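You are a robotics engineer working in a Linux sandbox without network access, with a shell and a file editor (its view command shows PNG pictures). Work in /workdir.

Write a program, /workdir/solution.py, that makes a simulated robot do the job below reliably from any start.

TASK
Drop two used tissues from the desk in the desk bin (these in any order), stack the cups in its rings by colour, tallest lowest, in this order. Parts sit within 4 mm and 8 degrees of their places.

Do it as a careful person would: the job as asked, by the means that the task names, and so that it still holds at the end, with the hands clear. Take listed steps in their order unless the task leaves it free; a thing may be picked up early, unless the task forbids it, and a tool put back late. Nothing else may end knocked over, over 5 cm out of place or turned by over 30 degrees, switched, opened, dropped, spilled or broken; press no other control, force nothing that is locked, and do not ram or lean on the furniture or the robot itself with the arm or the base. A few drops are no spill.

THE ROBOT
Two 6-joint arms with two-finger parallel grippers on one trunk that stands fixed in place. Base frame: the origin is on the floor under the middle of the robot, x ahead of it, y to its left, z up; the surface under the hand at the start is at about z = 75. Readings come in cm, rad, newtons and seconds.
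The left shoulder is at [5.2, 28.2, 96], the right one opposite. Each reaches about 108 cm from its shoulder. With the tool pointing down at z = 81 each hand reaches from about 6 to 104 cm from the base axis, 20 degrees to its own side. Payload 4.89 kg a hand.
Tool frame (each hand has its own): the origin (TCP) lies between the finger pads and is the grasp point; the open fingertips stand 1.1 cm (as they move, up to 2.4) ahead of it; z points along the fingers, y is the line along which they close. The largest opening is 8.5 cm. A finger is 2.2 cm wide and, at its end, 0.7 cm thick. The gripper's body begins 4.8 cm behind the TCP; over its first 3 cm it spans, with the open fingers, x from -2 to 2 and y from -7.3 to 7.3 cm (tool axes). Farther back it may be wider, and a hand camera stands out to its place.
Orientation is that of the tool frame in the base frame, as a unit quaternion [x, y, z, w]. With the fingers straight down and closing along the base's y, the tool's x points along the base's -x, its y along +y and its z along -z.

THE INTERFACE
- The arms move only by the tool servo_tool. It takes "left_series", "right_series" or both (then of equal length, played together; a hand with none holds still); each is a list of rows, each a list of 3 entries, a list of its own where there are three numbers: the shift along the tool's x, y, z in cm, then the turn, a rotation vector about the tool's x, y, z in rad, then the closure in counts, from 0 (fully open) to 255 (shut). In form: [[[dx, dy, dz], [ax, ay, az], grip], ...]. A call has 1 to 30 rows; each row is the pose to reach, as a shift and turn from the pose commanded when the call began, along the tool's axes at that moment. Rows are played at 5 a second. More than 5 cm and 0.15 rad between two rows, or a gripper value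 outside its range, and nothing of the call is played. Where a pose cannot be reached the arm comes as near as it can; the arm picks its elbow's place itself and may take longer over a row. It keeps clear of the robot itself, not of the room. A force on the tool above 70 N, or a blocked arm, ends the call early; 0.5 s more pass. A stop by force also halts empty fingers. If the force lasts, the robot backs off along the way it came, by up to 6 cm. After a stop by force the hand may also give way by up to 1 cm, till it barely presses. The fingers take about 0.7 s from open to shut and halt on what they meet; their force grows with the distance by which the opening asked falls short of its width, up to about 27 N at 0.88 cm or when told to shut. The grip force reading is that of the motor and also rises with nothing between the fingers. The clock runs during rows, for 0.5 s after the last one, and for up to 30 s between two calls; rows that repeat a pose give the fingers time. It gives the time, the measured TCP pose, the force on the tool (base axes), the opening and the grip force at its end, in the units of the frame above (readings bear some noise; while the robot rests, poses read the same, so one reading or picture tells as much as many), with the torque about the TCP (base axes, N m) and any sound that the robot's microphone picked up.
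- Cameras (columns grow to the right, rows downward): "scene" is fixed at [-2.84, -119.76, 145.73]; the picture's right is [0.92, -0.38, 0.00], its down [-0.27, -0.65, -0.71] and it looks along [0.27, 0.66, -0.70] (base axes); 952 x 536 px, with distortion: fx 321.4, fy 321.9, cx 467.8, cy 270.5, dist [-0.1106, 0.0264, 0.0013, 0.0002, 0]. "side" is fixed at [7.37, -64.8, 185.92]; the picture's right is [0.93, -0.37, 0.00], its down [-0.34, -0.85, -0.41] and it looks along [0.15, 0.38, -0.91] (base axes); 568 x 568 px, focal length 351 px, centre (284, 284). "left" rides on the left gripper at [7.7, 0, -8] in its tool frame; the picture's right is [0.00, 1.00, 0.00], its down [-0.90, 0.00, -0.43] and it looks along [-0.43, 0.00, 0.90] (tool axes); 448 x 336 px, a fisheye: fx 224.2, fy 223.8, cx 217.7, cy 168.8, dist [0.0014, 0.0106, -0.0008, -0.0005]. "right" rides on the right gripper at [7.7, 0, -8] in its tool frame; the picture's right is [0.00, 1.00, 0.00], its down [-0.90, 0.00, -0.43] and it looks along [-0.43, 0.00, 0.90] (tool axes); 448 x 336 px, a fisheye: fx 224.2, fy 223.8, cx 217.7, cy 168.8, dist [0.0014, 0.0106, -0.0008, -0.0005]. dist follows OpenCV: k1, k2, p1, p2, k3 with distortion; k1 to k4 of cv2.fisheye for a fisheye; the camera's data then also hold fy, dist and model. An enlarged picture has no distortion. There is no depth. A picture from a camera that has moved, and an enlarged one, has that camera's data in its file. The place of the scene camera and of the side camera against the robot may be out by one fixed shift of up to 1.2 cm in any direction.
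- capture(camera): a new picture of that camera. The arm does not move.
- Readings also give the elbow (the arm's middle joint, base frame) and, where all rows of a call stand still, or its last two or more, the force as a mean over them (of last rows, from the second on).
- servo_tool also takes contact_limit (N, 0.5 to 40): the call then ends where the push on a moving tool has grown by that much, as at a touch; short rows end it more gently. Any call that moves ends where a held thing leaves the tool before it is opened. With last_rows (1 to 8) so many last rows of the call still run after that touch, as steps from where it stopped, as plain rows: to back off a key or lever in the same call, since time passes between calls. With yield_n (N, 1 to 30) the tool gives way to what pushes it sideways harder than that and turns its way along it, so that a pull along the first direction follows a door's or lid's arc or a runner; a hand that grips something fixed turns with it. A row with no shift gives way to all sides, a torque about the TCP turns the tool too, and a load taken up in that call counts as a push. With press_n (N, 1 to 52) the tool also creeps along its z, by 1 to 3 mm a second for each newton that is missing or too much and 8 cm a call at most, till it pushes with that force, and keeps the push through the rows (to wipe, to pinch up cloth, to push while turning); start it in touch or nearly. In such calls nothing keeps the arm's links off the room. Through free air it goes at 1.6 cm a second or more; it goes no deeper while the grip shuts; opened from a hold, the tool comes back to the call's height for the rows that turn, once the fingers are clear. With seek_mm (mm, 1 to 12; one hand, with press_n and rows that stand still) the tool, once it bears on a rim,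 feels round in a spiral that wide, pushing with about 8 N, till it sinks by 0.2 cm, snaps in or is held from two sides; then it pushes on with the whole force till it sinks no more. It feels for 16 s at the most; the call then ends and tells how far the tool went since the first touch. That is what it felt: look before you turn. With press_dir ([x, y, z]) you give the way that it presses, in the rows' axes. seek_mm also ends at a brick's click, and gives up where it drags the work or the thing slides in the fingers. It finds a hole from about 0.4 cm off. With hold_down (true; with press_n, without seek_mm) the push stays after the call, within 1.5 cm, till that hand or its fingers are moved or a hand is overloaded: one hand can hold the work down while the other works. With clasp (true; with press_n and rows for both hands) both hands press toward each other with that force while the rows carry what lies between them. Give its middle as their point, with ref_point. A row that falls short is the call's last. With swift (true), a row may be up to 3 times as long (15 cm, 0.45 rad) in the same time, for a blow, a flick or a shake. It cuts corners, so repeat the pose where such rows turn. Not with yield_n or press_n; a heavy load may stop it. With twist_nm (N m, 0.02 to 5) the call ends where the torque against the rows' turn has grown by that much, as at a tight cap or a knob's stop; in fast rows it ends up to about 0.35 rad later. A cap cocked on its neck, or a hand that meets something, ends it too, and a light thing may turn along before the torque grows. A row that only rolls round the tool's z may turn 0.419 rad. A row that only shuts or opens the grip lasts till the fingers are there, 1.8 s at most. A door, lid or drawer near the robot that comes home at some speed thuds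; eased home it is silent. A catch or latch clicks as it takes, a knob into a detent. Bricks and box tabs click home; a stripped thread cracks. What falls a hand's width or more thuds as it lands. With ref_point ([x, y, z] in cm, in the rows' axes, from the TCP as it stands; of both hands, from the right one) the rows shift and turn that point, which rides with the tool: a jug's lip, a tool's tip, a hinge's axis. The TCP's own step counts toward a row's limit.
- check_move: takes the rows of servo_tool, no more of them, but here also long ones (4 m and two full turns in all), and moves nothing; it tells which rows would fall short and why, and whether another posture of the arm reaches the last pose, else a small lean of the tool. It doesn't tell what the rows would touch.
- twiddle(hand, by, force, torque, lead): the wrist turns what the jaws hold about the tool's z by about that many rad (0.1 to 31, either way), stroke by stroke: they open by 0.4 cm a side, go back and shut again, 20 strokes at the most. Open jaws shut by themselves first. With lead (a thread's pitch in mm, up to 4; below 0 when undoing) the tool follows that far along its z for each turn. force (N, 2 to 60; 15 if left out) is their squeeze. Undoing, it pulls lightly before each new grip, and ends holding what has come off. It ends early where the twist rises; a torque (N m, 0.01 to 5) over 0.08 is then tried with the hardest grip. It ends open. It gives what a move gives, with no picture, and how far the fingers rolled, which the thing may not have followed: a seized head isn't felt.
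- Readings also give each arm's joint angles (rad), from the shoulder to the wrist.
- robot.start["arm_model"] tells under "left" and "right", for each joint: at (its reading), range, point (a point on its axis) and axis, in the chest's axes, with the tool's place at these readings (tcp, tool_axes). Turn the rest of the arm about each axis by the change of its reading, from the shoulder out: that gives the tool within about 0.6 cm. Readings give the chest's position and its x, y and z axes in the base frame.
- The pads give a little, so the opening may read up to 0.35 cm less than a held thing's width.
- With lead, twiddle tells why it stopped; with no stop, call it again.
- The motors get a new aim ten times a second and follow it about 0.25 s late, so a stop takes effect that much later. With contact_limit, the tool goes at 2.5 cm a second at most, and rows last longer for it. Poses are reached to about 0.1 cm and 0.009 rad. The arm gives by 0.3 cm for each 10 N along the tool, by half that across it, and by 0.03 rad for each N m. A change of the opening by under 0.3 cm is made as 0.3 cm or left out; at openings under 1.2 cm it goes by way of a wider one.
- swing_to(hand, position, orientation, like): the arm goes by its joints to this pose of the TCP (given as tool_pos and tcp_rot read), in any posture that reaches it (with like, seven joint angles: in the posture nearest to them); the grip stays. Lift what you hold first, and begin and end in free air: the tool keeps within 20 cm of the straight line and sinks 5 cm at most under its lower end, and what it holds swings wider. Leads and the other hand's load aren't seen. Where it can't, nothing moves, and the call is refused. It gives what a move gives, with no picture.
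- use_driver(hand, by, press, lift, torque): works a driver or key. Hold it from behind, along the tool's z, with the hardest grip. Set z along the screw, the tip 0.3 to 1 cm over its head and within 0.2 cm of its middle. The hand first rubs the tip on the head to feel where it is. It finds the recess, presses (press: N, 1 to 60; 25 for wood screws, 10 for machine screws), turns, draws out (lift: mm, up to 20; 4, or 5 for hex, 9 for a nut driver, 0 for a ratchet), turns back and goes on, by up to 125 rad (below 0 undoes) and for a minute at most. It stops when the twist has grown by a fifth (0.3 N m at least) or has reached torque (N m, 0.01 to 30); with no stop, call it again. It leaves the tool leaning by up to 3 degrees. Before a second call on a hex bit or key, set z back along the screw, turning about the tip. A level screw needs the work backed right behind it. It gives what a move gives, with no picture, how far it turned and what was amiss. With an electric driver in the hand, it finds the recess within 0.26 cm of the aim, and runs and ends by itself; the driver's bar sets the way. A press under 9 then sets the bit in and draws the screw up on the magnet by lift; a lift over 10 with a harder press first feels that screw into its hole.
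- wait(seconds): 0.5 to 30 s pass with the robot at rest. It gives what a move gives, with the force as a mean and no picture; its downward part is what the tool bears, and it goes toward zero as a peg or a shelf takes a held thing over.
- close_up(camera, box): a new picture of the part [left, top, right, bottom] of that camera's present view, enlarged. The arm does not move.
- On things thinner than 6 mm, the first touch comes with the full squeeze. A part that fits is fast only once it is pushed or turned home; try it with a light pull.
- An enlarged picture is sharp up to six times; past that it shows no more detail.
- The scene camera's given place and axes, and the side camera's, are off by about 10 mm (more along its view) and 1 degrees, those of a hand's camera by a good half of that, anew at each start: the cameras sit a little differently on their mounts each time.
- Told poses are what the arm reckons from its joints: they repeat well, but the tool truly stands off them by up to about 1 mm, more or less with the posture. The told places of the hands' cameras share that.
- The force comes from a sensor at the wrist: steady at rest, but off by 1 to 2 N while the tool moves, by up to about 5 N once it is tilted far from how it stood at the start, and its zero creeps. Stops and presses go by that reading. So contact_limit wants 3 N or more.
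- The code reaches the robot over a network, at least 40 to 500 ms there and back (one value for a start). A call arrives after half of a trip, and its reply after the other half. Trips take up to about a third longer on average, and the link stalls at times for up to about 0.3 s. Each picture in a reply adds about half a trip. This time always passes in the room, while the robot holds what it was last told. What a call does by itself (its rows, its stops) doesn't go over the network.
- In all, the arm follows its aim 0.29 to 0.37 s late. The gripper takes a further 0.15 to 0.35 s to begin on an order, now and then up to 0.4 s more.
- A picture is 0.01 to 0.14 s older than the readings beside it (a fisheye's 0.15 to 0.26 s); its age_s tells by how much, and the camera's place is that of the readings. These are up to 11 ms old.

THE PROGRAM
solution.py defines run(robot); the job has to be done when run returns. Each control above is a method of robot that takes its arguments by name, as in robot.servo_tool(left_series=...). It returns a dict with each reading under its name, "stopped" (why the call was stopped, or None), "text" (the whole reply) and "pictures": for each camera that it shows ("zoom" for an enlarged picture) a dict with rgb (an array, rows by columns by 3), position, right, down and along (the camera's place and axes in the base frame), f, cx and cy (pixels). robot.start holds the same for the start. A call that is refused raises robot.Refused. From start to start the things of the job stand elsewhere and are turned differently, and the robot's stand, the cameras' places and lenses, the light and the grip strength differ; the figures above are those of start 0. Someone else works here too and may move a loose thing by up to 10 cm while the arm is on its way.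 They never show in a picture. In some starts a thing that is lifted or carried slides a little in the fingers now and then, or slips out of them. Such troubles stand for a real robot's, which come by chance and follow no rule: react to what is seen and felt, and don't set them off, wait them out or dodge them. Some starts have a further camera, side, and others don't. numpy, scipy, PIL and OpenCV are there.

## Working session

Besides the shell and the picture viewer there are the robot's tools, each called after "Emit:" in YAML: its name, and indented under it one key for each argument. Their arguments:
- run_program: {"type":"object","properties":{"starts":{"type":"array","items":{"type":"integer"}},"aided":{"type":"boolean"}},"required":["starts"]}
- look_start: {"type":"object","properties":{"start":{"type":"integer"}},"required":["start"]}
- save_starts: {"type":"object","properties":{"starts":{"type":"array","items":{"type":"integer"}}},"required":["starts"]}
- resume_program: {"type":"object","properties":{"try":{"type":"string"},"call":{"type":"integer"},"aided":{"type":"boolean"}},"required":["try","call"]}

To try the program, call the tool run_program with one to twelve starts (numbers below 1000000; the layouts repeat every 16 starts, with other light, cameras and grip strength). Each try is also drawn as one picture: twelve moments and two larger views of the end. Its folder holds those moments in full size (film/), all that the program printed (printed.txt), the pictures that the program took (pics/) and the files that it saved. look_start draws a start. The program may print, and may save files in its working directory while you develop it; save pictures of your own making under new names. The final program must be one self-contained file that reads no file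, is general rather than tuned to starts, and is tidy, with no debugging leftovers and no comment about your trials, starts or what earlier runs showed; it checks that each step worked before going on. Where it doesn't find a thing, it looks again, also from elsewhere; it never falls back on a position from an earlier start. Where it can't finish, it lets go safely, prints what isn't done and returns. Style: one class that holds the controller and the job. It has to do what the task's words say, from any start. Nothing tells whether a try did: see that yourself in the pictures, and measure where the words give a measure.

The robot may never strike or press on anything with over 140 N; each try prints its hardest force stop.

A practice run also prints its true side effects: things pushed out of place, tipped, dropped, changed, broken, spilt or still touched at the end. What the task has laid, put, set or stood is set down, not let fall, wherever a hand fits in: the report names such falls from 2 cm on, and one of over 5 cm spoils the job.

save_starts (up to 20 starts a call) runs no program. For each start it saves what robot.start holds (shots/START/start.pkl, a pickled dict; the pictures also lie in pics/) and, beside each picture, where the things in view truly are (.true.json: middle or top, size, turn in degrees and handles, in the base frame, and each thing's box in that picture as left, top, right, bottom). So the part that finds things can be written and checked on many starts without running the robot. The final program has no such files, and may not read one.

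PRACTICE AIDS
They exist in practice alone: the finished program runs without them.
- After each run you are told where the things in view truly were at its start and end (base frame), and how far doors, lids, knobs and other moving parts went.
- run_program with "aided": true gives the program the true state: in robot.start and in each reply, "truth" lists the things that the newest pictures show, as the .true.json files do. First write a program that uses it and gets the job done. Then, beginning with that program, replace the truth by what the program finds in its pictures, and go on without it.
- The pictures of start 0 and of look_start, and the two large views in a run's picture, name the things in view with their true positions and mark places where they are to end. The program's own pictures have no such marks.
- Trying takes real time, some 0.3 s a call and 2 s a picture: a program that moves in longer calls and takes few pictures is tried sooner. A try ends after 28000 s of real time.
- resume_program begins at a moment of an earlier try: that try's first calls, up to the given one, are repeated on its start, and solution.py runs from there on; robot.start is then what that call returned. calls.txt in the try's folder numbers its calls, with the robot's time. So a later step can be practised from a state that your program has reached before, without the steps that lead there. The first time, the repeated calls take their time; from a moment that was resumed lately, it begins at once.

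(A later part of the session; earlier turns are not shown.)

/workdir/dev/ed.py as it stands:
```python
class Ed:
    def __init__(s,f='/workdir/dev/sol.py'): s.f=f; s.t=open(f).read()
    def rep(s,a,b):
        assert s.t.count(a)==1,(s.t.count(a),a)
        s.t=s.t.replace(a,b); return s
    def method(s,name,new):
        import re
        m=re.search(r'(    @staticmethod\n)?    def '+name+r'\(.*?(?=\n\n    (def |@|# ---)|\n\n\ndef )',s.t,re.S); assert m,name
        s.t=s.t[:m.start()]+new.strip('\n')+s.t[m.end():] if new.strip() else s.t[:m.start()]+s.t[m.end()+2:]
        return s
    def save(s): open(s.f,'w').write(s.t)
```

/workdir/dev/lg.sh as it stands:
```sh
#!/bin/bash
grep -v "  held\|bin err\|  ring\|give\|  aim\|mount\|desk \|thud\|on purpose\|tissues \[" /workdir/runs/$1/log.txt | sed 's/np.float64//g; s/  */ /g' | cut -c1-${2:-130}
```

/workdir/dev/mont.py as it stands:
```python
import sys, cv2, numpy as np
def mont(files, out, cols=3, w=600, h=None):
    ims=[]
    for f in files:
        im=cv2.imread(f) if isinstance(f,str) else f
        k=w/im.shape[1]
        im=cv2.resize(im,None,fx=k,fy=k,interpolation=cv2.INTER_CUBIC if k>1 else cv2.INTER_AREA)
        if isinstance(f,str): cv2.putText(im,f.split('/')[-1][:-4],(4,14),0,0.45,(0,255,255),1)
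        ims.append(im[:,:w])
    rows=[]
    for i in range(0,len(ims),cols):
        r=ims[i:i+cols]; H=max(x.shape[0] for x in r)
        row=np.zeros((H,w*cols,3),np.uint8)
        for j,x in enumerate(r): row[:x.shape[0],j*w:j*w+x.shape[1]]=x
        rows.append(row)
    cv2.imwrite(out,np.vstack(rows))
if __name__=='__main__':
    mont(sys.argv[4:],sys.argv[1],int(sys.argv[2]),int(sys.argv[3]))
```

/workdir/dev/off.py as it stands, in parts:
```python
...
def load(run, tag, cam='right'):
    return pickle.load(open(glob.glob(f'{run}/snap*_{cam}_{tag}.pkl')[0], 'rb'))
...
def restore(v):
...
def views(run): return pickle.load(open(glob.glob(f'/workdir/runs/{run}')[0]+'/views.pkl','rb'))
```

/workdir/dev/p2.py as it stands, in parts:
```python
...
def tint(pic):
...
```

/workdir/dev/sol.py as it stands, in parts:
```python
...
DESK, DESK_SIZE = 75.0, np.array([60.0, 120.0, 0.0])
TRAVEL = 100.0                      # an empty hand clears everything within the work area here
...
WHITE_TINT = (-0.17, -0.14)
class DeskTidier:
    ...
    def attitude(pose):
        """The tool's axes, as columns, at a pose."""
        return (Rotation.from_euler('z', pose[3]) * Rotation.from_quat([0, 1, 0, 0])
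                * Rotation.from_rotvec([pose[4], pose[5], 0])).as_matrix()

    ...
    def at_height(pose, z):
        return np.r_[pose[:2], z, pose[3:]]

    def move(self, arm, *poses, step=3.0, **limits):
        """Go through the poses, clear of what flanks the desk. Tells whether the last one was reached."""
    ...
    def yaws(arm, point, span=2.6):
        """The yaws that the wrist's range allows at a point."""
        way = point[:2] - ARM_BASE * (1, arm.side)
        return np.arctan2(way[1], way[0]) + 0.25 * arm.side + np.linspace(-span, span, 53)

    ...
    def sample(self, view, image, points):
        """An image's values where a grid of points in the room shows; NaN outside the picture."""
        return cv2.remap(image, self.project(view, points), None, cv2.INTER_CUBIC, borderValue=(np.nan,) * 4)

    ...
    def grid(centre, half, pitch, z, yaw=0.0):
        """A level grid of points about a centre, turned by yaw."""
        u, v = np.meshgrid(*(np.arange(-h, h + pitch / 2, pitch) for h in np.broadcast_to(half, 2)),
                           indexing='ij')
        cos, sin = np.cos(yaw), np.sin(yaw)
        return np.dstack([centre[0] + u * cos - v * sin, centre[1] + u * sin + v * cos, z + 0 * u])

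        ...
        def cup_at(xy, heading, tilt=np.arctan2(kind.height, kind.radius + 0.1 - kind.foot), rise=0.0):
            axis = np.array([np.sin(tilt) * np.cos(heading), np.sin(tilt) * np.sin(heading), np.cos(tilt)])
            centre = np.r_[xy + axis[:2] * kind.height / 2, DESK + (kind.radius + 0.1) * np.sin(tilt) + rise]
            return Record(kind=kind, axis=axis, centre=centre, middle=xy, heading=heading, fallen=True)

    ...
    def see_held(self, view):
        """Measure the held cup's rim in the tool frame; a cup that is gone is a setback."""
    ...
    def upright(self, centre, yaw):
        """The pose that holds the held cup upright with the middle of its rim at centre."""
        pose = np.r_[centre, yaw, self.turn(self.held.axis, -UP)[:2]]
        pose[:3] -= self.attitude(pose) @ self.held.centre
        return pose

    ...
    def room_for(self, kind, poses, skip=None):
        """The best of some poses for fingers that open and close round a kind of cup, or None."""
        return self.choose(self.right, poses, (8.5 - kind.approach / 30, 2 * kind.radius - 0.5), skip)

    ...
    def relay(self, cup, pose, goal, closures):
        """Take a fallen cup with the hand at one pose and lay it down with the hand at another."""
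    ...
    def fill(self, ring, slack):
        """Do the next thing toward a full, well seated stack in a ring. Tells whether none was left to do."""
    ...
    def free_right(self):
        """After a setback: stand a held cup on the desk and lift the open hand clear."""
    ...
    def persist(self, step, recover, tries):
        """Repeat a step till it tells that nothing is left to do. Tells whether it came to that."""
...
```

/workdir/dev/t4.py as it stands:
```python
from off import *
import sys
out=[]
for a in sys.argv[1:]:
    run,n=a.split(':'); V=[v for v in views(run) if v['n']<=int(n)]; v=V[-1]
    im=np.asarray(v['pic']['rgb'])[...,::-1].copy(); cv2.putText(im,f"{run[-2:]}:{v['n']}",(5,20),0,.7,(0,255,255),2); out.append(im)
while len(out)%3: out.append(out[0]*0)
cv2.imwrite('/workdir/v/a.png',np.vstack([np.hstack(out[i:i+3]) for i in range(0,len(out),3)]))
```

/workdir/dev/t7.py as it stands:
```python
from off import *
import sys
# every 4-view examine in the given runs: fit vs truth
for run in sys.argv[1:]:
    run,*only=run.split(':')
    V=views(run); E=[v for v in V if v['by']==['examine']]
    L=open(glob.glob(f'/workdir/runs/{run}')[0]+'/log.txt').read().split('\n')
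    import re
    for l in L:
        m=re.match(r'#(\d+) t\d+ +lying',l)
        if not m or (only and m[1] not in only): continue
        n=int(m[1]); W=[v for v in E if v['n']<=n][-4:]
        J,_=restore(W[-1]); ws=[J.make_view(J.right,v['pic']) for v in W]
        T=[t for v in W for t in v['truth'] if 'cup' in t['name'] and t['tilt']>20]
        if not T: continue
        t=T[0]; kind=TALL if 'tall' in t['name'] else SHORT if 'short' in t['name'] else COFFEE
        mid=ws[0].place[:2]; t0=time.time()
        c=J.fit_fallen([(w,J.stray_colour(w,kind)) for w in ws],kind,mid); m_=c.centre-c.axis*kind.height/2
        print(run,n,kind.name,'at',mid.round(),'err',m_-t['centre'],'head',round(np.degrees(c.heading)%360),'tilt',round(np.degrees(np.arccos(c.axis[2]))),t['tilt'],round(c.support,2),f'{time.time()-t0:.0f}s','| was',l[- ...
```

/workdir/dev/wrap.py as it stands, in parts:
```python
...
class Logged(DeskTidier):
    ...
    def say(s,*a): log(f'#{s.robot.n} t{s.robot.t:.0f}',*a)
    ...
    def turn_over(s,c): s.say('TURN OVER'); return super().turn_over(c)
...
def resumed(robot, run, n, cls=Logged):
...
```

View /workdir/v/a.png

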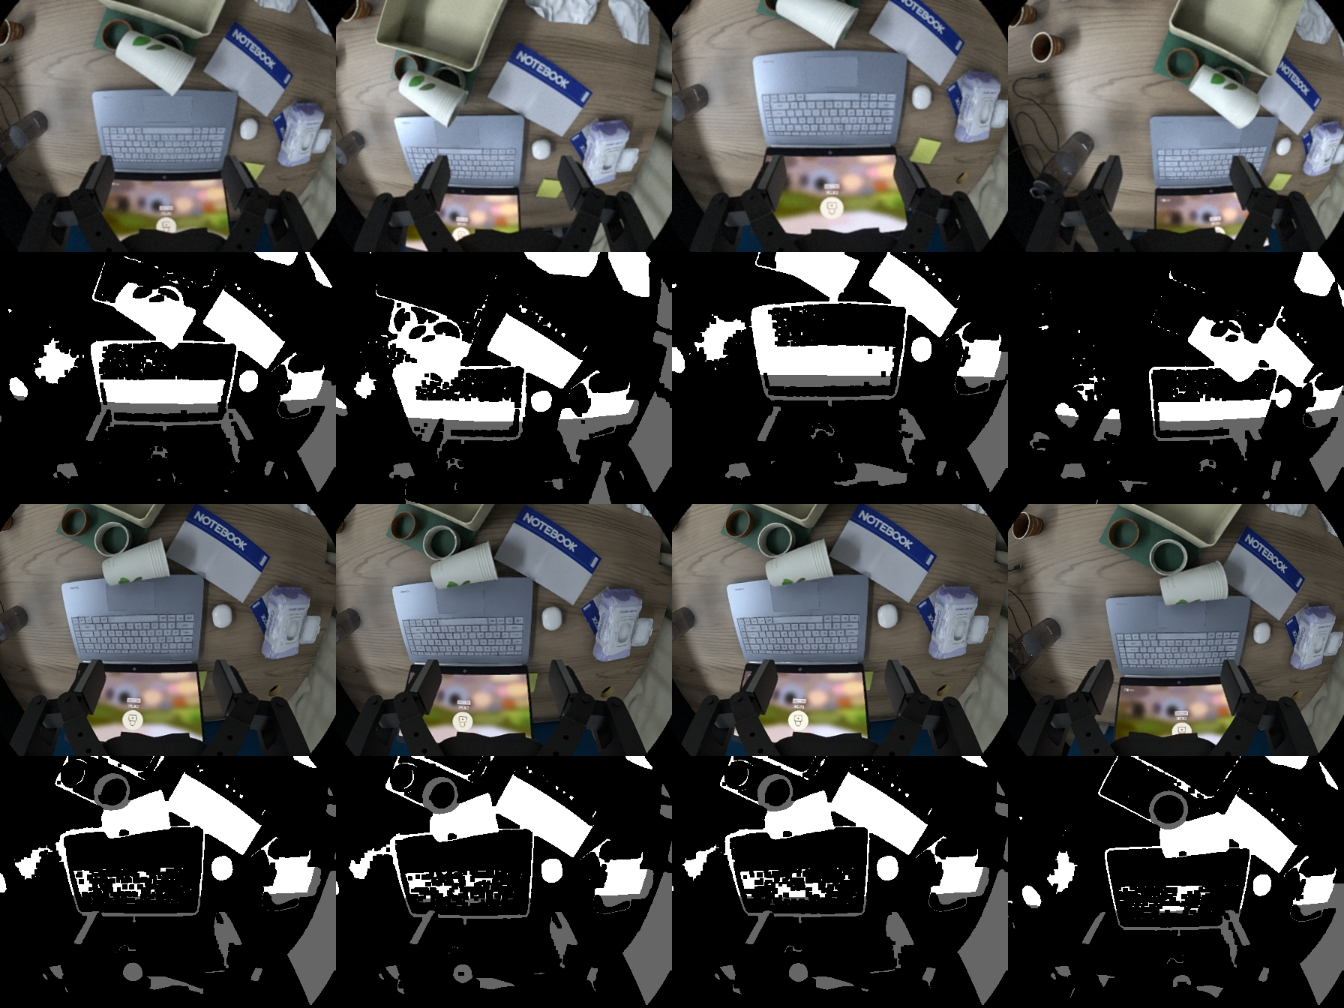

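```bash
cd /workdir/dev; cat > t9.py <<'E'
from off import *
import re
for run in ['029_start39','029_start40','029_start41','029_start42','029_start43','029_start44','035_start46','035_start48','036_start52','024_start26','024_start27','024_start28','024_start29']:
    try: V=views(run)
    except Exception: continue
    A=[];B=[]
    for v in V:
        if v['cam']!='right' or v['held'] or v['bin'] is None or v['pose'][2]<99: continue
        J,w=restore(v)
        for t in v['truth']:
            if 'paper cup' in t['name'] and 70<t['tilt']<110 and t['centre'][2]>75 and np.linalg.norm(t['centre'][:2]-w.place[:2])<12:
                s=J.sample(w,w.tint,J.grid(t['centre'],1.8,.3,t['centre'][2]+2)).reshape(-1,3); A.append(np.nanmedian(s,0))
    if A: print(run,len(A),'cup',np.percentile(A,[5,50,95],axis=0).T.round(2).tolist())
for run,n,P in (('036_start52',63,[(69,22),(76,0),(82,0)]),('035_start48',65,[(69,22),(76,0),(82,0)])):
    for v in [v for v in views(run) if v['by']==['examine'] and v['n']<=n][-4::3]:
        J,w=restore(v); print(run,[np.nanmedian(J.sample(w,w.tint,J.grid(p,1,.3,76)).reshape(-1,3),0).round(2) for p in P])
E
python3 t9.py 2>&1 | grep -v Warn
```

```text
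  s=J.sample(w,w.tint,J.grid(t['centre'],1.8,.3,t['centre'][2]+2)).reshape(-1,3); A.append(np.nanmedian(s,0))
029_start40 186 cup [[-0.15, -0.15, -0.15], [-0.14, -0.14, -0.14], [5.22, 5.29, 5.37]]
029_start42 1 cup [[-0.14, -0.14, -0.14], [-0.12, -0.12, -0.12], [5.19, 5.19, 5.19]]
029_start44 117 cup [[-0.15, -0.15, -0.15], [-0.13, -0.12, -0.12], [5.03, 5.1, 5.17]]
035_start46 4 cup [[nan, nan, nan], [nan, nan, nan], [nan, nan, nan]]
035_start48 11 cup [[-0.15, -0.15, -0.14], [-0.15, -0.14, -0.13], [4.86, 5.18, 5.22]]
036_start52 73 cup [[-0.14, -0.14, -0.14], [-0.13, -0.13, -0.13], [5.32, 5.41, 5.48]]
036_start52 [array([-0.14, -0.2 ,  5.08], dtype=float32), array([-0.19, -0.27,  4.89], dtype=float32), array([-0.17, -0.26,  5.04], dtype=float32)]
036_start52 [array([-0.14, -0.21,  5.2 ], dtype=float32), array([-0.2 , -0.27,  5.01], dtype=float32), array([-0.17, -0.25,  5.13], dtype=float32)]
035_start48 [array([-0.15, -0.22,  4.97], dtype=float32), array([-0.2 , -0.29,  4.69], dtype=float32), array([-0.18, -0.27,  4.9 ], dtype=float32)]
035_start48 [array([-0.15, -0.21,  4.93], dtype=float32), array([-0.2 , -0.3 ,  4.68], dtype=float32), array([-0.17, -0.27,  4.87], dtype=float32)]
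```

```bash
cd /workdir/dev; cat > t9.py <<'E'
from off import *
import warnings; warnings.simplefilter('ignore')
for run in sorted(glob.glob('/workdir/runs/0[23][5689]_start*')):
    try: V=pickle.load(open(run+'/views.pkl','rb'))
    except Exception: continue
    A=[];B=[]
    for v in V[:60]:
        if v['cam']!='right' or v['held'] or v['pose'][2]<97: continue
        J,w=restore(v)
        for t in v['truth']:
            d=w.place[:2]-t['centre'][:2]
            if 'paper cup' in t['name'] and t['tilt']<3 and t['centre'][2]<81 and 12<np.linalg.norm(d)<30:
                a=np.arctan2(d[1],d[0])+np.linspace(-.8,.8,9); P=np.array([[np.r_[t['centre'][:2]+3.2*np.array([np.cos(b),np.sin(b)]),t['centre'][2]+z] for b in a] for z in (-1,0,1,2)])
                A.append(np.nanmedian(J.sample(w,w.tint,P).reshape(-1,3),0))
            if t['name']=='large notebook cover': pass
    if A: print(run[-11:],len(A),np.nanpercentile(A,[20,50,80],axis=0).T.round(2).tolist())
E
python3 t9.py 2>&1 | tail -32
```

```text
028_start28 13 [[-0.11, -0.09, -0.09], [-0.08, -0.04, -0.0], [4.58, 4.76, 4.93]]
028_start32 12 [[-0.1, -0.1, -0.09], [-0.1, -0.06, -0.02], [4.55, 4.75, 4.77]]
028_start33 10 [[-0.12, -0.1, -0.09], [-0.12, -0.09, -0.05], [4.59, 4.83, 4.94]]
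028_start34 14 [[-0.11, -0.09, -0.08], [-0.12, -0.07, -0.03], [4.63, 4.72, 4.92]]
028_start35 10 [[-0.11, -0.09, -0.08], [-0.07, -0.05, -0.03], [4.68, 4.75, 4.8]]
028_start36 15 [[-0.12, -0.11, -0.09], [-0.1, -0.07, -0.02], [4.67, 4.72, 4.91]]
028_start37 15 [[-0.13, -0.11, -0.08], [-0.12, -0.1, -0.04], [4.51, 4.78, 4.96]]
028_start38 14 [[-0.1, -0.09, -0.08], [-0.1, -0.03, -0.0], [4.5, 4.66, 4.76]]
029_start39 20 [[-0.12, -0.1, -0.09], [-0.11, -0.06, -0.0], [4.45, 4.58, 4.8]]
029_start40 21 [[-0.11, -0.11, -0.09], [-0.11, -0.1, -0.03], [4.64, 4.94, 5.09]]
029_start41 11 [[-0.13, -0.1, -0.09], [-0.11, -0.02, 0.0], [4.71, 4.75, 4.92]]
029_start42 23 [[-0.09, -0.08, -0.08], [-0.07, -0.03, -0.02], [4.36, 4.5, 4.64]]
029_start43 17 [[-0.1, -0.08, -0.07], [-0.08, -0.05, -0.02], [4.5, 4.57, 4.75]]
029_start44 21 [[-0.11, -0.1, -0.08], [-0.11, -0.02, 0.0], [4.29, 4.55, 4.86]]
035_start45 13 [[-0.11, -0.1, -0.08], [-0.09, -0.06, 0.0], [4.75, 4.83, 4.97]]
035_start46 12 [[-0.11, -0.1, -0.09], [-0.09, -0.04, -0.01], [4.49, 4.61, 4.75]]
035_start47 15 [[-0.12, -0.09, -0.08], [-0.1, -0.03, -0.02], [4.37, 4.54, 4.76]]
035_start48 19 [[-0.11, -0.1, -0.09], [-0.11, -0.07, -0.02], [4.48, 4.61, 4.82]]
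035_start49 11 [[-0.12, -0.1, -0.08], [-0.11, -0.03, -0.02], [4.61, 4.72, 4.93]]
035_start50 22 [[-0.12, -0.11, -0.1], [-0.11, -0.1, -0.04], [4.75, 4.83, 5.0]]
036_start51 10 [[-0.11, -0.1, -0.08], [-0.08, -0.04, -0.0], [4.68, 4.8, 5.0]]
036_start52 21 [[-0.11, -0.1, -0.09], [-0.1, -0.08, -0.03], [4.66, 4.75, 4.87]]
036_start53 17 [[-0.12, -0.09, -0.08], [-0.11, -0.04, -0.01], [4.36, 4.49, 4.79]]
036_start54 25 [[-0.11, -0.1, -0.09], [-0.1, -0.03, 0.01], [4.45, 4.6, 4.81]]
036_start55 16 [[-0.12, -0.1, -0.09], [-0.1, -0.05, -0.02], [4.56, 4.75, 4.88]]
036_start56 11 [[-0.1, -0.09, -0.08], [-0.09, -0.06, -0.01], [4.47, 4.64, 4.93]]
```

```bash
cd /workdir/dev; cat > e.py <<'E'
from ed import Ed
e=Ed()
e.rep("WHITE_TINT = (-0.17, -0.14)","WHITE_TINT = (-0.15, -0.10)")
e.rep("(abs(tint[..., :2] - WHITE_TINT) < (0.1, 0.12)).all(axis=-1)","(abs(tint[..., :2] - WHITE_TINT) < 0.08).all(axis=-1)")
e.save()
E
python3 e.py; sed -i 's/mid=ws\[0\].place\[:2\]/mid=ws[0].place[:2]; mid=mid if np.linalg.norm(mid-t["centre"][:2])>7 else np.array(t["centre"][:2])+(2,-2)/' t7.py; python3 t7.py 036_start52:63:73:86:99:110:233:192:181:170 035_start46 035_start48 034_start41 033_start41:10:41
```

```text
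036_start52 63 tall cup at [68. -2.] err [0.15 0.1  0.35] head 61 tilt 84 85 0.72 1s | was #63 t95   lying None
036_start52 73 tall cup at [ 73. -45.] err [  6.75 -44.32  -3.89] head 0 tilt 84 85 0.0 1s | was #73 t118   lying None
036_start52 86 tall cup at [67. 10.] err [0.1  0.35 1.43] head 56 tilt 124 85 0.68 1s | was #86 t140   lying None
036_start52 99 tall cup at [70.  8.] err [0.13 0.21 0.78] head 59 tilt 110 85 0.7 1s | was #99 t161   lying None
036_start52 110 tall cup at [ 73. -18.] err [ 10.17 -25.71  -3.89] head 312 tilt 84 85 0.18 1s | was #110 t186   lying None
036_start52 170 tall cup at [40. 28.] err [-26.38  31.63  -3.89] head 199 tilt 84 85 0.42 1s | was #170 t284   lying None
036_start52 181 tall cup at [45. 28.] err [-20.55  23.93  -3.89] head 5 tilt 84 85 0.43 1s | was #181 t297   lying None
036_start52 192 tall cup at [60. 20.] err [-3.29 14.   -3.89] head 55 tilt 84 85 0.03 1s | was 6.99  43.82  -3.89] 85
036_start52 233 tall cup at [68. -2.] err [0.16 0.09 0.19] head 62 tilt 84 85 0.73 1s | was #233 t376   lying None
035_start46 109 short cup at [ 49. -15.] err [-0.09  0.04  0.1 ] head 84 tilt 83 84 0.84 1s | was [-0.08  0.07  0.1 ] 84
035_start46 144 short cup at [ 61. -20.] err [-0.16 -0.02  0.1 ] head 150 tilt 83 84 0.82 2s | was [-0.14  0.02  0.1 ] 84
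035_start48 65 tall cup at [72.  2.] err [-0.19 -0.14 -0.59] head 103 tilt 84 91 0.79 1s | was [ 0.07 -0.16 -0.59] 91
035_start48 110 tall cup at [ 68. -26.] err [ 0.05 -0.24  0.11] head 306 tilt 84 85 0.89 1s | was [ 0.06 -0.24  0.11] 85
035_start48 145 tall cup at [ 60. -49.] err [-0.01 -0.09  0.01] head 226 tilt 84 86 0.86 1s | was [-0.01 -0.08  0.01] 86
034_start41 11 short cup at [ 61. -21.] err [0.03 0.06 0.1 ] head 92 tilt 83 84 0.85 1s | was rr [0.05 0.04 0.1 ] 84
033_start41 10 short cup at [57. -7.] err [0.31 0.   0.1 ] head 22 tilt 83 84 0.83 1s | was [ 0.29 -0.    0.1 ] 84
033_start41 41 short cup at [62. -5.] err [0.27 0.05 0.1 ] head 23 tilt 83 84 0.84 1s | was rr [0.27 0.02 0.1 ] 84
```

```bash
cd /workdir/dev; cat > e.py <<'E'
from ed import Ed
e=Ed()
e.rep("for size in (1.5, 0.5):","for size in (2.0, 1.0, 0.5):")
e.method('turn_over','''    def turn_over(self, cup):
        """Take a cup that is upside down by its foot, swing the hand over, and lay it on the bare desk.

        Where the hand has no room to lean, the cup is only brought to the bare desk.
        """
        arm, kind = self.right, cup.kind
        point = cup.centre - (kind.height - 1.0) * cup.axis
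        for leans in ((0.6, -0.6), (0.0,)):
            pose = self.room_for(kind, [np.r_[point, yaw, 0, lean] for lean in leans
                                        for yaw in self.yaws(arm, point)], cup)
            if pose is not None:
                break
        else:
            raise RuntimeError(f'there is no room to take the upturned {kind.name}')
        mouth, goals = (cup.centre - point) @ self.attitude(pose), []
        for yaw in self.yaws(arm, self.spare):
            goal = np.r_[self.spare, DESK + (kind.radius - 0.3 if pose[5] else 0.3), yaw, 0, -0.8 * np.sign(pose[5])]
            goal[:3] -= self.attitude(goal) @ mouth * (0.5, 0.5, 1.0)
            goals.append(goal)
        goal = self.room_for(kind, goals, cup)
        if goal is None:
            raise RuntimeError(f'there is no room to lay the {kind.name} down')
        self.relay(cup, pose, goal, kind.by_foot)
''')
e.save()
E
python3 e.py; python3 t7.py 036_start52:63:86:99:233; sed -n '41,44p' ../runs/036_start52/calls.txt; sed -n '200,204p' ../runs/036_start54/calls.txt; cat > ../solution.py <<'E'
import sys; sys.path.insert(0,'/workdir/dev')
from wrap import *
def run(robot):
    run,n,k=('036_start52',42,0) if robot.start['t']<100 else ('036_start54',201,1)
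    J=resumed(robot,run,n,Logged)
    J.held=None; J.right.counts=0; J.checked=False
    try: J.free_right(); J.persist(lambda: J.fill(J.rings[k],.6),J.free_right,4)
    finally: J.say('END'); pickle.dump(J.views,open('views.pkl','wb'))
E
```

```text
036_start52 63 tall cup at [68. -2.] err [0.09 0.08 0.56] head 61 tilt 94 85 0.71 2s | was #63 t95   lying None
036_start52 86 tall cup at [67. 10.] err [0.4  1.64 4.95] head 247 tilt 83 85 0.5 2s | was #86 t140   lying None
036_start52 99 tall cup at [70.  8.] err [0.09 0.28 2.64] head 63 tilt 62 85 0.69 2s | was #99 t161   lying None
036_start52 233 tall cup at [68. -2.] err [0.08 0.01 0.59] head 60 tilt 96 85 0.72 2s | was #233 t376   lying None
41 64.5 s servo_tool
42 64.6 s capture
43 66.8 s servo_tool
44 68.5 s servo_tool
200 298.5 s servo_tool
201 298.6 s capture
202 301.1 s servo_tool
203 302.9 s servo_tool
204 305.7 s servo_tool
```

```bash
cd /workdir/dev; cat > e.py <<'E'
from ed import Ed
e=Ed()
e.rep("for size in (2.0, 1.0, 0.5):","for size in (1.5, 0.5):")
e.rep("With several views, it may also lie on top of something at any slant.","With several views, it may also lie on top of something.")
e.rep("""            return cup_at(x[:2], x[2] / 5, np.pi / 2 + np.clip(x[3] / 7, -0.6, 0.6), np.clip(x[4], 0, 9))""",
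"""            return cup_at(x[:2], x[2] / 5, rise=np.clip(x[3], 0, 9))""")
e.rep("(propped, [5 * heading, 0, 3])","(propped, [5 * heading, 3])")
e.rep("- 0.05 * (model is propped)","- 0.03 * (model is propped)")
e.save()
E
python3 e.py; python3 t7.py 036_start52:63:86:99:233 035_start48 033_start41:10:41
```

```text
036_start52 63 tall cup at [68. -2.] err [0.13 0.09 0.35] head 61 tilt 84 85 0.74 1s | was #63 t95   lying None
036_start52 86 tall cup at [67. 10.] err [0.37 1.63 5.11] head 246 tilt 84 85 0.52 1s | was #86 t140   lying None
036_start52 99 tall cup at [70.  8.] err [0.44 0.94 0.71] head 252 tilt 84 85 0.57 1s | was #99 t161   lying None
036_start52 233 tall cup at [68. -2.] err [0.13 0.05 0.38] head 61 tilt 84 85 0.75 1s | was #233 t376   lying None
035_start48 65 tall cup at [72.  2.] err [-0.19 -0.14 -0.59] head 103 tilt 84 91 0.79 1s | was [ 0.07 -0.16 -0.59] 91
035_start48 110 tall cup at [ 68. -26.] err [ 0.05 -0.24  0.11] head 306 tilt 84 85 0.89 1s | was [ 0.06 -0.24  0.11] 85
035_start48 145 tall cup at [ 60. -49.] err [-0.01 -0.09  0.01] head 226 tilt 84 86 0.86 1s | was [-0.01 -0.08  0.01] 86
033_start41 10 short cup at [57. -7.] err [0.31 0.   0.1 ] head 22 tilt 83 84 0.83 1s | was [ 0.29 -0.    0.1 ] 84
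033_start41 41 short cup at [62. -5.] err [0.27 0.05 0.1 ] head 23 tilt 83 84 0.84 1s | was rr [0.27 0.02 0.1 ] 84
```

Emit:
resume_program:
  try: "036_start52"
  call: 41
  aided: true

```text
start 52: the program ran to its end; ended at 321 s after 144 calls; force stops 0; side effects: none; picture: runs/037_start52/film.png
truly, at the start (base frame, cm): used tissue middle [44.0, 44.4, 76.1], its own corners [[38.3, 48.0, 79.3], [38.0, 37.5, 75.2], [51.3, 38.8, 78.4], [51.3, 52.1, 75.0]], 75% lying open; desk bin middle [52.7, 1.0, 79.6], turned -22.0 degrees; used tissue middle [42.9, 26.3, 76.1], its own corners [[34.7, 34.1, 75.0], [38.8, 24.2, 77.0], [49.5, 19.6, 78.5], [47.5, 29.7, 78.3]], 69% lying open; tall used paper cup middle [57.1, -20.6, 80.8], turned 174.0 degrees; short used paper cup middle [41.5, -33.4, 79.8], turned 150.0 degrees; used coffee cup middle [43.9, -21.2, 78.0], turned -69.0 degrees; used coffee cup middle [54.9, -36.7, 78.0], turned -93.0 degrees; used coffee cup middle [44.8, -45.3, 78.0], turned -70.0 degrees; bottle cap middle [80.5, -33.7, 94.0], turned -90.0 degrees; drinking bottle middle [80.5, -33.5, 84.5], turned -90.0 degrees; charging plug middle [61.5, -41.9, 75.4], turned 90.0 degrees; large notebook middle [67.5, 22.1, 75.2], turned -118.0 degrees; large notebook cover middle [68.7, 22.3, 75.5], turned to -0.0 degrees (shut 0.0, open 175.0); second shift key middle [83.9, -9.0, 76.6], slid to -0.0 (shut 0.0, open 0.1); enter key middle [85.6, -9.4, 76.6], slid to -0.0 (shut 0.0, open 0.1); click pad middle [76.8, 2.3, 76.6], slid to -0.0 (shut 0.0, open 0.1)
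truly, at the end (base frame, cm): used tissue middle [44.0, 44.4, 76.1], its own corners [[38.3, 48.0, 79.3], [38.0, 37.5, 75.2], [51.3, 38.8, 78.4], [51.3, 52.1, 75.0]], 75% lying open; desk bin middle [52.7, 1.0, 79.6], turned -22.0 degrees; used tissue middle [42.9, 26.3, 76.1], its own corners [[34.7, 34.1, 75.0], [38.8, 24.2, 77.0], [49.5, 19.6, 78.5], [47.5, 29.7, 78.3]], 69% lying open; tall used paper cup middle [60.5, -24.0, 78.1], turned 163.0 degrees; short used paper cup middle [41.5, -33.4, 79.8], turned 150.0 degrees; used coffee cup middle [43.9, -21.2, 78.0], turned -69.0 degrees; used coffee cup middle [54.9, -36.7, 78.0], turned -93.0 degrees; used coffee cup middle [44.8, -45.3, 78.0], turned -70.0 degrees; bottle cap middle [80.5, -33.7, 94.0], turned -90.0 degrees; drinking bottle middle [80.5, -33.5, 84.5], turned -90.0 degrees; charging plug middle [61.5, -41.9, 75.4], turned 90.0 degrees; forward arrow key middle [82.1, -12.0, 76.6], slid to -0.0 (shut 0.0, open 0.1); down arrow key middle [82.1, -10.1, 76.6], slid to -0.0 (shut 0.0, open 0.1); end key middle [83.9, -12.1, 76.6], slid to -0.0 (shut 0.0, open 0.1); up arrow key middle [82.1, -8.3, 76.6], slid to -0.0 (shut 0.0, open 0.1); second shift key middle [83.9, -9.0, 76.6], slid to -0.0 (shut 0.0, open 0.1)
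truly, parts that move: large notebook cover turns from 0 (shut) to 175 (open) degrees: -0 at the start, -0 to -0 on the way, -0 at the end; second shift key slides from 0 (shut) to 1 (open) mm: -0 at the start, -0 to -0 on the way, -0 at the end; enter key slides from 0 (shut) to 1 (open) mm: -0 at the start, -0 to -0 on the way, -0 at the end; click pad slides from 0 (shut) to 1 (open) mm: -0 at the start, -0 to -0 on the way, -0 at the end; backspace key slides from 0 (shut) to 1 (open) mm: -0 at the start, -0 to -0 on the way, -0 at the end; space key slides from 0 (shut) to 1 (open) mm: -0 at the start, -0 to -0 on the way, -0 at the end; alt key slides from 0 (shut) to 1 (open) mm: -0 at the start, -0 to -0 on the way, -0 at the end; lock key slides from 0 (shut) to 1 (open) mm: -0 at the start, -0 to -0 on the way, -0 at the end
```

Emit:
resume_program:
  try: "036_start54"
  call: 200
  aided: true

```text
start 54: the program ran to its end; ended at 459 s after 86 calls; force stops 0; side effects: none; picture: runs/038_start54/film.png
truly, at the start (base frame, cm): used tissue middle [32.9, 36.3, 76.1], its own corners [[24.7, 44.1, 75.0], [28.8, 34.2, 77.0], [39.5, 29.6, 78.5], [37.5, 39.7, 78.3]], 69% lying open; desk bin middle [35.4, 5.6, 79.6], turned 175.0 degrees; used tissue middle [34.0, 54.4, 76.1], its own corners [[28.3, 58.0, 79.3], [27.9, 47.5, 75.2], [41.3, 48.8, 78.4], [41.3, 62.1, 75.0]], 75% lying open; tall used paper cup middle [44.9, -14.4, 80.8], turned -63.0 degrees; short used paper cup middle [26.1, -26.8, 79.8], turned -74.0 degrees; used coffee cup middle [28.8, -14.1, 78.0], turned -115.0 degrees; used coffee cup middle [43.7, -24.9, 78.0], turned -98.0 degrees; used coffee cup middle [32.3, -37.0, 78.0], turned -74.0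 degrees; bottle cap middle [70.5, -23.7, 94.0], turned -90.0 degrees; large notebook cover middle [58.7, 32.3, 75.5], turned to -0.0 degrees (shut 0.0, open 175.0); large notebook middle [57.4, 32.2, 75.2], turned -118.0 degrees; wet wipe middle [72.8, 51.1, 80.4], its own corners [[66.5, 46.7, 80.3], [65.7, 53.7, 80.7], [79.2, 55.1, 80.7], [79.9, 48.1, 80.3]], 36% lying open; earbud case lid middle [71.4, 33.0, 77.1], turned to -0.0 degrees (shut 0.0, open 105.0); wipes lid middle [72.2, 57.0, 82.5], turned to 170.0 degrees (shut 0.0, open 150.0); earbud case middle [71.5, 33.0, 75.7], turned -78.0 degrees; wet wipes pack middle [72.8, 51.2, 78.5], turned -84.0 degrees
truly, at the end (base frame, cm): used tissue middle [32.9, 36.3, 76.1], its own corners [[24.7, 44.1, 75.0], [28.8, 34.2, 77.0], [39.5, 29.6, 78.5], [37.5, 39.7, 78.3]], 69% lying open; desk bin middle [35.4, 5.6, 79.6], turned 175.0 degrees; used tissue middle [34.0, 54.4, 76.1], its own corners [[28.3, 58.0, 79.3], [27.9, 47.5, 75.2], [41.3, 48.8, 78.4], [41.3, 62.1, 75.0]], 75% lying open; tall used paper cup middle [23.9, 1.5, 81.6], turned -83.0 degrees; short used paper cup middle [23.9, 1.5, 85.2], turned -61.0 degrees; used coffee cup middle [35.4, 11.6, 79.2], turned 4.0 degrees; used coffee cup middle [43.7, -24.9, 78.0], turned -98.0 degrees; used coffee cup middle [32.3, -37.0, 78.0], turned -74.0 degrees; click pad middle [66.8, 12.4, 76.6], slid to -0.0 (shut 0.0, open 0.1); bottle cap middle [70.5, -23.7, 94.0], turned -90.0 degrees; up arrow key middle [72.1, 1.8, 76.6], slid to -0.0 (shut 0.0, open 0.1); back arrow key middle [72.0, 3.7, 76.6], slid to -0.0 (shut 0.0, open 0.1); down arrow key middle [72.1, -0.1, 76.6], slid to -0.0 (shut 0.0, open 0.1); forward arrow key middle [72.1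, -2.0, 76.6], slid to -0.0 (shut 0.0, open 0.1); second alt key middle [72.0, 5.7, 76.6], slid to -0.0 (shut 0.0, open 0.1); space key middle [71.9, 12.5, 76.6], slid to -0.0 (shut 0.0, open 0.1)
truly, parts that move: large notebook cover turns from 0 (shut) to 175 (open) degrees: -0 at the start, -0 to -0 on the way, -0 at the end; earbud case lid turns from 0 (shut) to 105 (open) degrees: -0 at the start, -0 to -0 on the way, -0 at the end; wipes lid turns from 0 (shut) to 150 (open) degrees: 170 at the start, 170 to 170 on the way, 170 at the end; forward arrow key slides from 0 (shut) to 1 (open) mm: -0 at the start, -0 to -0 on the way, -0 at the end; down arrow key slides from 0 (shut) to 1 (open) mm: -0 at the start, -0 to -0 on the way, -0 at the end; end key slides from 0 (shut) to 1 (open) mm: -0 at the start, -0 to -0 on the way, -0 at the end; up arrow key slides from 0 (shut) to 1 (open) mm: -0 at the start, -0 to -0 on the way, -0 at the end; second shift key slides from 0 (shut) to 1 (open) mm: -0 at the start, -0 to -0 on the way, -0 at the end
```

```bash
cd /workdir/dev; grep -v "bin err\|mount\|desk \|out of reach\|  ring\|spot" ../runs/037_start52/log.txt | sed 's/np.float64//g; s/  */ /g' | cut -c1-140 | head -40; bash lg.sh 038_start54 | head -8
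```

```text
#10 t78 UNBLOCK white
#21 t95 lying [66.06 -0.31 82.51] head 61 tilt 84 0.75 err [0.16 0.09 0.41] 85
#21 t95 STAND UP [ 61.98 -22.95]
#22 t95 TURN ROUND [ 61.98 -22.95]
#23 t95 pose [68.6 4.3 83. ] [61. 0. 0.] gap 1.07
#24 t95 pose [ 63.9 -18. 79.1] [-111. 0. -43.] gap 2.11
 # 33 t 118.4 ['stopped in row 4 (right hand): the held thing left the tool; the commanded pose is now the']
#59 t164 lying [ 61.98 -22.88 78.21] head 67 tilt 84 0.86 err [0.18 0.02 0.11] 85
#59 t164 STAND UP [ 58.48 -47.95]
#60 t164 pose [ 64. -18. 78.7] [-113. 0. -26.] gap 2.91
#68 t184 TAKE tall cup [ 64.13 -17.82 78.67]
#73 t189 give 0.18
#77 t195 SETBACK the tall cup slipped out of the fingers
#98 t231 lying [ 63.65 -18.56 78.21] head 64 tilt 84 0.87 err [0.15 0.04 0.11] 85
#98 t231 STAND UP [ 58.98 -47.95]
#98 t231 TURN ROUND [ 58.98 -47.95]
#98 t231 ROLL FREE
#99 t231 pose [ 67. -11.7 82.5] [-34. 0. 0.] gap 2.81
#124 t283 lying [ 60.15 -27.49 78.21] head 80 tilt 84 0.85 err [0.15 0.01 0.11] 85
#124 t283 STAND UP [ 58.48 -47.95]
#125 t283 pose [ 61.1 -22.3 78.7] [-100. 0. -26.] gap 3.91
#133 t303 TAKE tall cup [ 61.09 -22.25 78.75]
 # 135 t 306.8 ['stopped in row 2 (right hand): the held thing left the tool; the commanded pose is now the']
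#139 t310 give 0.12
#142 t317 SETBACK the tall cup slipped out of the fingers
 # 143 t 319.8 ['heard: thud']
#144 t321 END
#12 t317 spot coffee cup [] [([35.4, 11.6, 79.2], 180)]
#14 t319 spot coffee cup [([35.3, 12.1], 0.89)] [([35.4, 11.6, 79.2], 180)]
#22 t332 lying [35.08 11.5 78.29] head 211 tilt 173 0.8 err [-0.32 -0.1 -0.91] 180
#22 t332 STAND UP [ 53.5 -16.49]
#22 t332 TURN OVER
#22 t332 SETBACK there is no room to take the upturned coffee cup
#33 t356 spot coffee cup [] [([35.4, 11.6, 79.2], 180)]
#35 t358 spot coffee cup [([35.2, 12.4], 0.87)] [([35.4, 11.6, 79.2], 180)]
```

```bash
cd /workdir/dev; python3 t4.py 037_start52:68 037_start52:73 037_start52:77 037_start52:133 037_start52:139 037_start52:142; python3 - <<'E'
from off import *
for v in views('037_start52'):
    if v['n'] in range(64,80) or v['n'] in range(130,145): print(v['n'],v['by'],v['pose'][:3],np.degrees(v['pose'][3:]).round(),[(t['centre'],t['tilt']) for t in v['truth'] if 'tall' in t['name']])
E
```

```text
64 ['approach'] [ 64.02 -17.97  87.76] [-113.   -0.  -26.] [([61.8, -22.9, 78.1], 85)]
66 ['approach'] [ 63.92 -18.3   82.46] [-112.    0.  -26.] [([61.8, -22.9, 78.1], 85)]
68 ['approach'] [ 63.82 -18.36  78.62] [-113.    0.  -26.] [([61.8, -22.9, 78.1], 85)]
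73 ['take'] [ 63.82 -18.37  78.64] [-113.    0.  -25.] [([61.8, -22.9, 78.1], 85)]
77 ['stand_up'] [ 63.7  -18.42  83.21] [-113.   -2.   57.] [([62.3, -21.0, 80.6], 51)]
131 ['approach'] [ 61.09 -22.29  82.76] [-100.    0.  -26.] [([60.0, -27.5, 78.1], 85)]
133 ['approach'] [ 61.06 -22.36  78.74] [-100.    0.  -26.] [([60.0, -27.5, 78.1], 85)]
139 ['take'] [ 61.09 -22.29  78.77] [-100.    0.  -26.] [([60.1, -27.7, 78.1], 85)]
142 ['stand_up'] [ 61.13 -22.3   97.99] [-100.    2.   51.] [([61.6, -18.2, 92.7], 34)]
```

View /workdir/v/a.png

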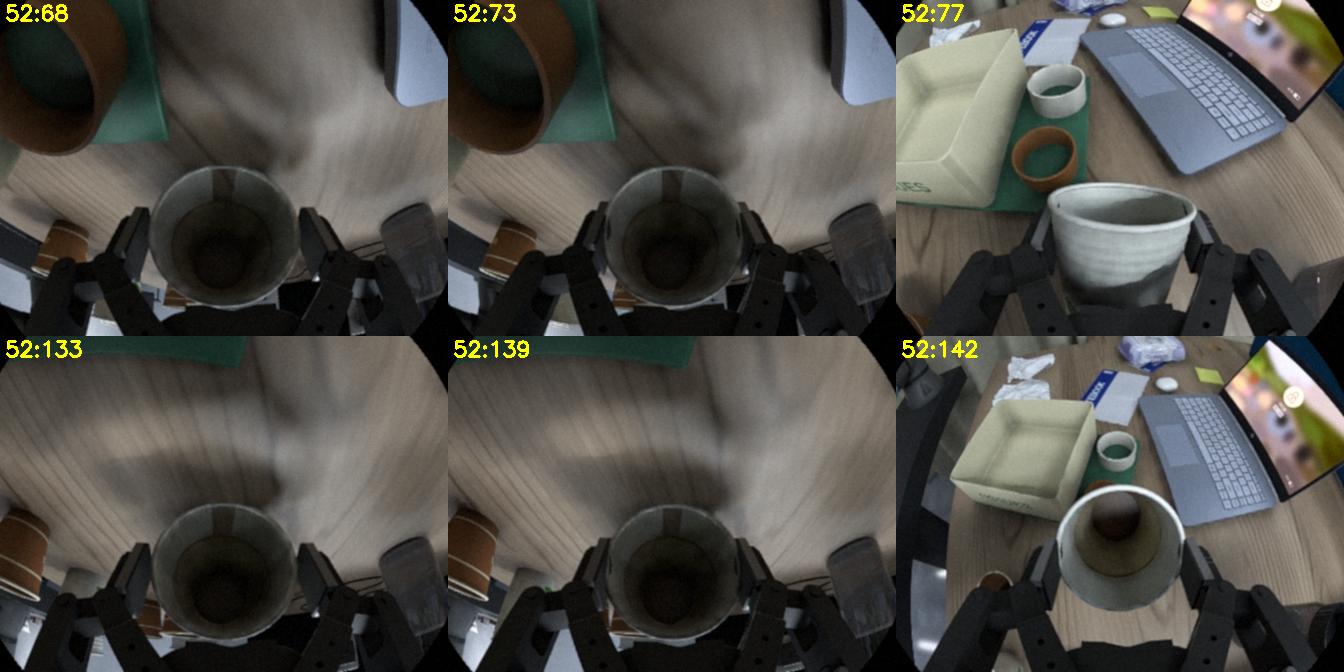

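```bash
cd /workdir/dev; cat > e.py <<'E'
from ed import Ed
e=Ed()
e.rep('''    def rise(self, arm, z=TRAVEL):
        if arm.pose[2] < z - 0.5:
            self.move(arm, self.at_height(arm.pose, z))
''','''    def insist(self, arm, pose, step=3.0):
        """Go to a pose, also if a call is cut short on the way. Tells whether it was reached."""
        return any(self.move(arm, pose, step=step) for _ in range(3))

    def rise(self, arm, z=TRAVEL):
        if arm.pose[2] < z - 0.5:
            self.insist(arm, self.at_height(arm.pose, z))
''')
e.rep('''        above = self.at_height(pose, max(pose[2], TRAVEL))
        if not (self.move(arm, above) or self.move(arm, above)):
''','''        if not self.insist(arm, self.at_height(pose, max(pose[2], TRAVEL))):
''')
e.rep("            self.move(arm, stop, step=2.0) or self.move(arm, stop, step=2.0)\n","            self.insist(arm, stop, 2.0)\n")
e.rep('''        self.move(arm, self.at_height(arm.pose, max(TRAVEL - 2, arm.pose[2] + 9)), step=1.5)
        self.move(arm, self.upright(arm.pose[:3], arm.pose[3]))
''','''        if not self.insist(arm, self.at_height(arm.pose, max(TRAVEL - 2, arm.pose[2] + 9)), 1.5):
            raise RuntimeError(f'the {cup.kind.name} does not come up')
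        self.insist(arm, self.upright(arm.pose[:3], arm.pose[3]))
''')
e.rep("for pitch in (0.0, 0.17, -0.17, 0.35, -0.35, 0.55, -0.55):","for pitch in sorted(np.linspace(-0.9, 0.9, 11), key=abs):")
e.save()
E
python3 e.py; python3 - <<'E'
from off import *
for v in views('037_start52'):
    if v['n'] in (77,142):
        J,w=restore(v); t0=time.time()
        try: J.see_held(w); print(J.held.centre,np.degrees(np.arccos((J.right.axes@J.held.axis)[2])),time.time()-t0)
        except RuntimeError as e: print(e)
# true slips must still be told as such
import re
for run in sorted(glob.glob('/workdir/runs/03[56]_start*')):
    L=open(run+'/log.txt').read(); V=pickle.load(open(run+'/views.pkl','rb'))
    for n in re.findall(r'#(\d+) t\d+ SETBACK the \w+ cup slipped',L):
        v=[v for v in V if v['n']<=int(n)][-1]; J,w=restore(v); t0=time.time()
        try: J.see_held(w); print(run[-11:],n,'HELD?')
        except RuntimeError as e: print(f'{time.time()-t0:.1f}',end=' ')
E
```

```text
the tall cup slipped out of the fingers
[0.09 0.13 1.3 ] 36.830360286765114 0.872412919998169
0.6 0.8 0.9 0.9 0.5 0.8 0.8 0.4 0.3 0.9 0.7 0.6 0.7 0.6 0.7 0.7 0.8 0.8 0.6 0.7 0.8 0.8 0.8 0.7 0.9 0.7 0.9 0.3 0.5 0.6 
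```

```bash
cd /workdir; sed -i 's/J.free_right,4)/J.free_right,6)/' solution.py
```

```text
(no output)
```

Emit:
resume_program:
  try: "036_start52"
  call: 41
  aided: true

```text
start 52: the program ran to its end; ended at 407 s after 186 calls; force stops 3, the hardest at 94 N; side effects: none; picture: runs/039_start52/film.png
truly, at the start (base frame, cm): used tissue middle [44.0, 44.4, 76.1], its own corners [[38.3, 48.0, 79.3], [38.0, 37.5, 75.2], [51.3, 38.8, 78.4], [51.3, 52.1, 75.0]], 75% lying open; desk bin middle [52.7, 1.0, 79.6], turned -22.0 degrees; used tissue middle [42.9, 26.3, 76.1], its own corners [[34.7, 34.1, 75.0], [38.8, 24.2, 77.0], [49.5, 19.6, 78.5], [47.5, 29.7, 78.3]], 69% lying open; tall used paper cup middle [57.1, -20.6, 80.8], turned 174.0 degrees; short used paper cup middle [41.5, -33.4, 79.8], turned 150.0 degrees; used coffee cup middle [43.9, -21.2, 78.0], turned -69.0 degrees; used coffee cup middle [54.9, -36.7, 78.0], turned -93.0 degrees; used coffee cup middle [44.8, -45.3, 78.0], turned -70.0 degrees; bottle cap middle [80.5, -33.7, 94.0], turned -90.0 degrees; drinking bottle middle [80.5, -33.5, 84.5], turned -90.0 degrees; charging plug middle [61.5, -41.9, 75.4], turned 90.0 degrees; large notebook middle [67.5, 22.1, 75.2], turned -118.0 degrees; large notebook cover middle [68.7, 22.3, 75.5], turned to -0.0 degrees (shut 0.0, open 175.0); second shift key middle [83.9, -9.0, 76.6], slid to -0.0 (shut 0.0, open 0.1); enter key middle [85.6, -9.4, 76.6], slid to -0.0 (shut 0.0, open 0.1); click pad middle [76.8, 2.3, 76.6], slid to -0.0 (shut 0.0, open 0.1)
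truly, at the end (base frame, cm): used tissue middle [44.0, 44.4, 76.1], its own corners [[38.3, 48.0, 79.3], [38.0, 37.5, 75.2], [51.3, 38.8, 78.4], [51.3, 52.1, 75.0]], 75% lying open; desk bin middle [52.7, 1.0, 79.6], turned -22.0 degrees; used tissue middle [42.9, 26.3, 76.1], its own corners [[34.7, 34.1, 75.0], [38.8, 24.2, 77.0], [49.5, 19.6, 78.5], [47.5, 29.7, 78.3]], 69% lying open; tall used paper cup middle [71.3, -38.9, 78.1], turned -99.0 degrees; short used paper cup middle [41.5, -33.4, 79.8], turned 150.0 degrees; used coffee cup middle [43.9, -21.2, 78.0], turned -69.0 degrees; used coffee cup middle [60.0, -36.2, 77.6], turned -89.0 degrees; used coffee cup middle [44.8, -45.3, 78.0], turned -70.0 degrees; bottle cap middle [80.5, -33.9, 94.0], turned -87.0 degrees; drinking bottle middle [80.5, -33.7, 84.5], turned -87.0 degrees; laptop charger middle [80.0, -61.8, 86.0], turned 180.0 degrees; sticky note middle [70.0, -64.0, 106.0], turned 180.0 degrees; sticky note middle [82.0, -64.0, 108.0], turned 180.0 degrees; charging cable middle [77.7, -52.8, 75.9]; charging plug middle [61.5, -41.9, 75.4], turned 90.0 degrees; forward arrow key middle [82.1, -12.0, 76.6], slid to -0.0 (shut 0.0, open 0.1)
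truly, parts that move: large notebook cover turns from 0 (shut) to 175 (open) degrees: -0 at the start, -0 to -0 on the way, -0 at the end; second shift key slides from 0 (shut) to 1 (open) mm: -0 at the start, -0 to -0 on the way, -0 at the end; enter key slides from 0 (shut) to 1 (open) mm: -0 at the start, -0 to -0 on the way, -0 at the end; click pad slides from 0 (shut) to 1 (open) mm: -0 at the start, -0 to -0 on the way, -0 at the end; space key slides from 0 (shut) to 1 (open) mm: -0 at the start, -0 to -0 on the way, -0 at the end; letter n key slides from 0 (shut) to 1 (open) mm: -0 at the start, -0 to -0 on the way, -0 at the end; up arrow key slides from 0 (shut) to 1 (open) mm: -0 at the start, -0 to -0 on the way, -0 at the end; letter h key slides from 0 (shut) to 1 (open) mm: -0 at the start, -0 to -0 on the way, -0 at the end
```

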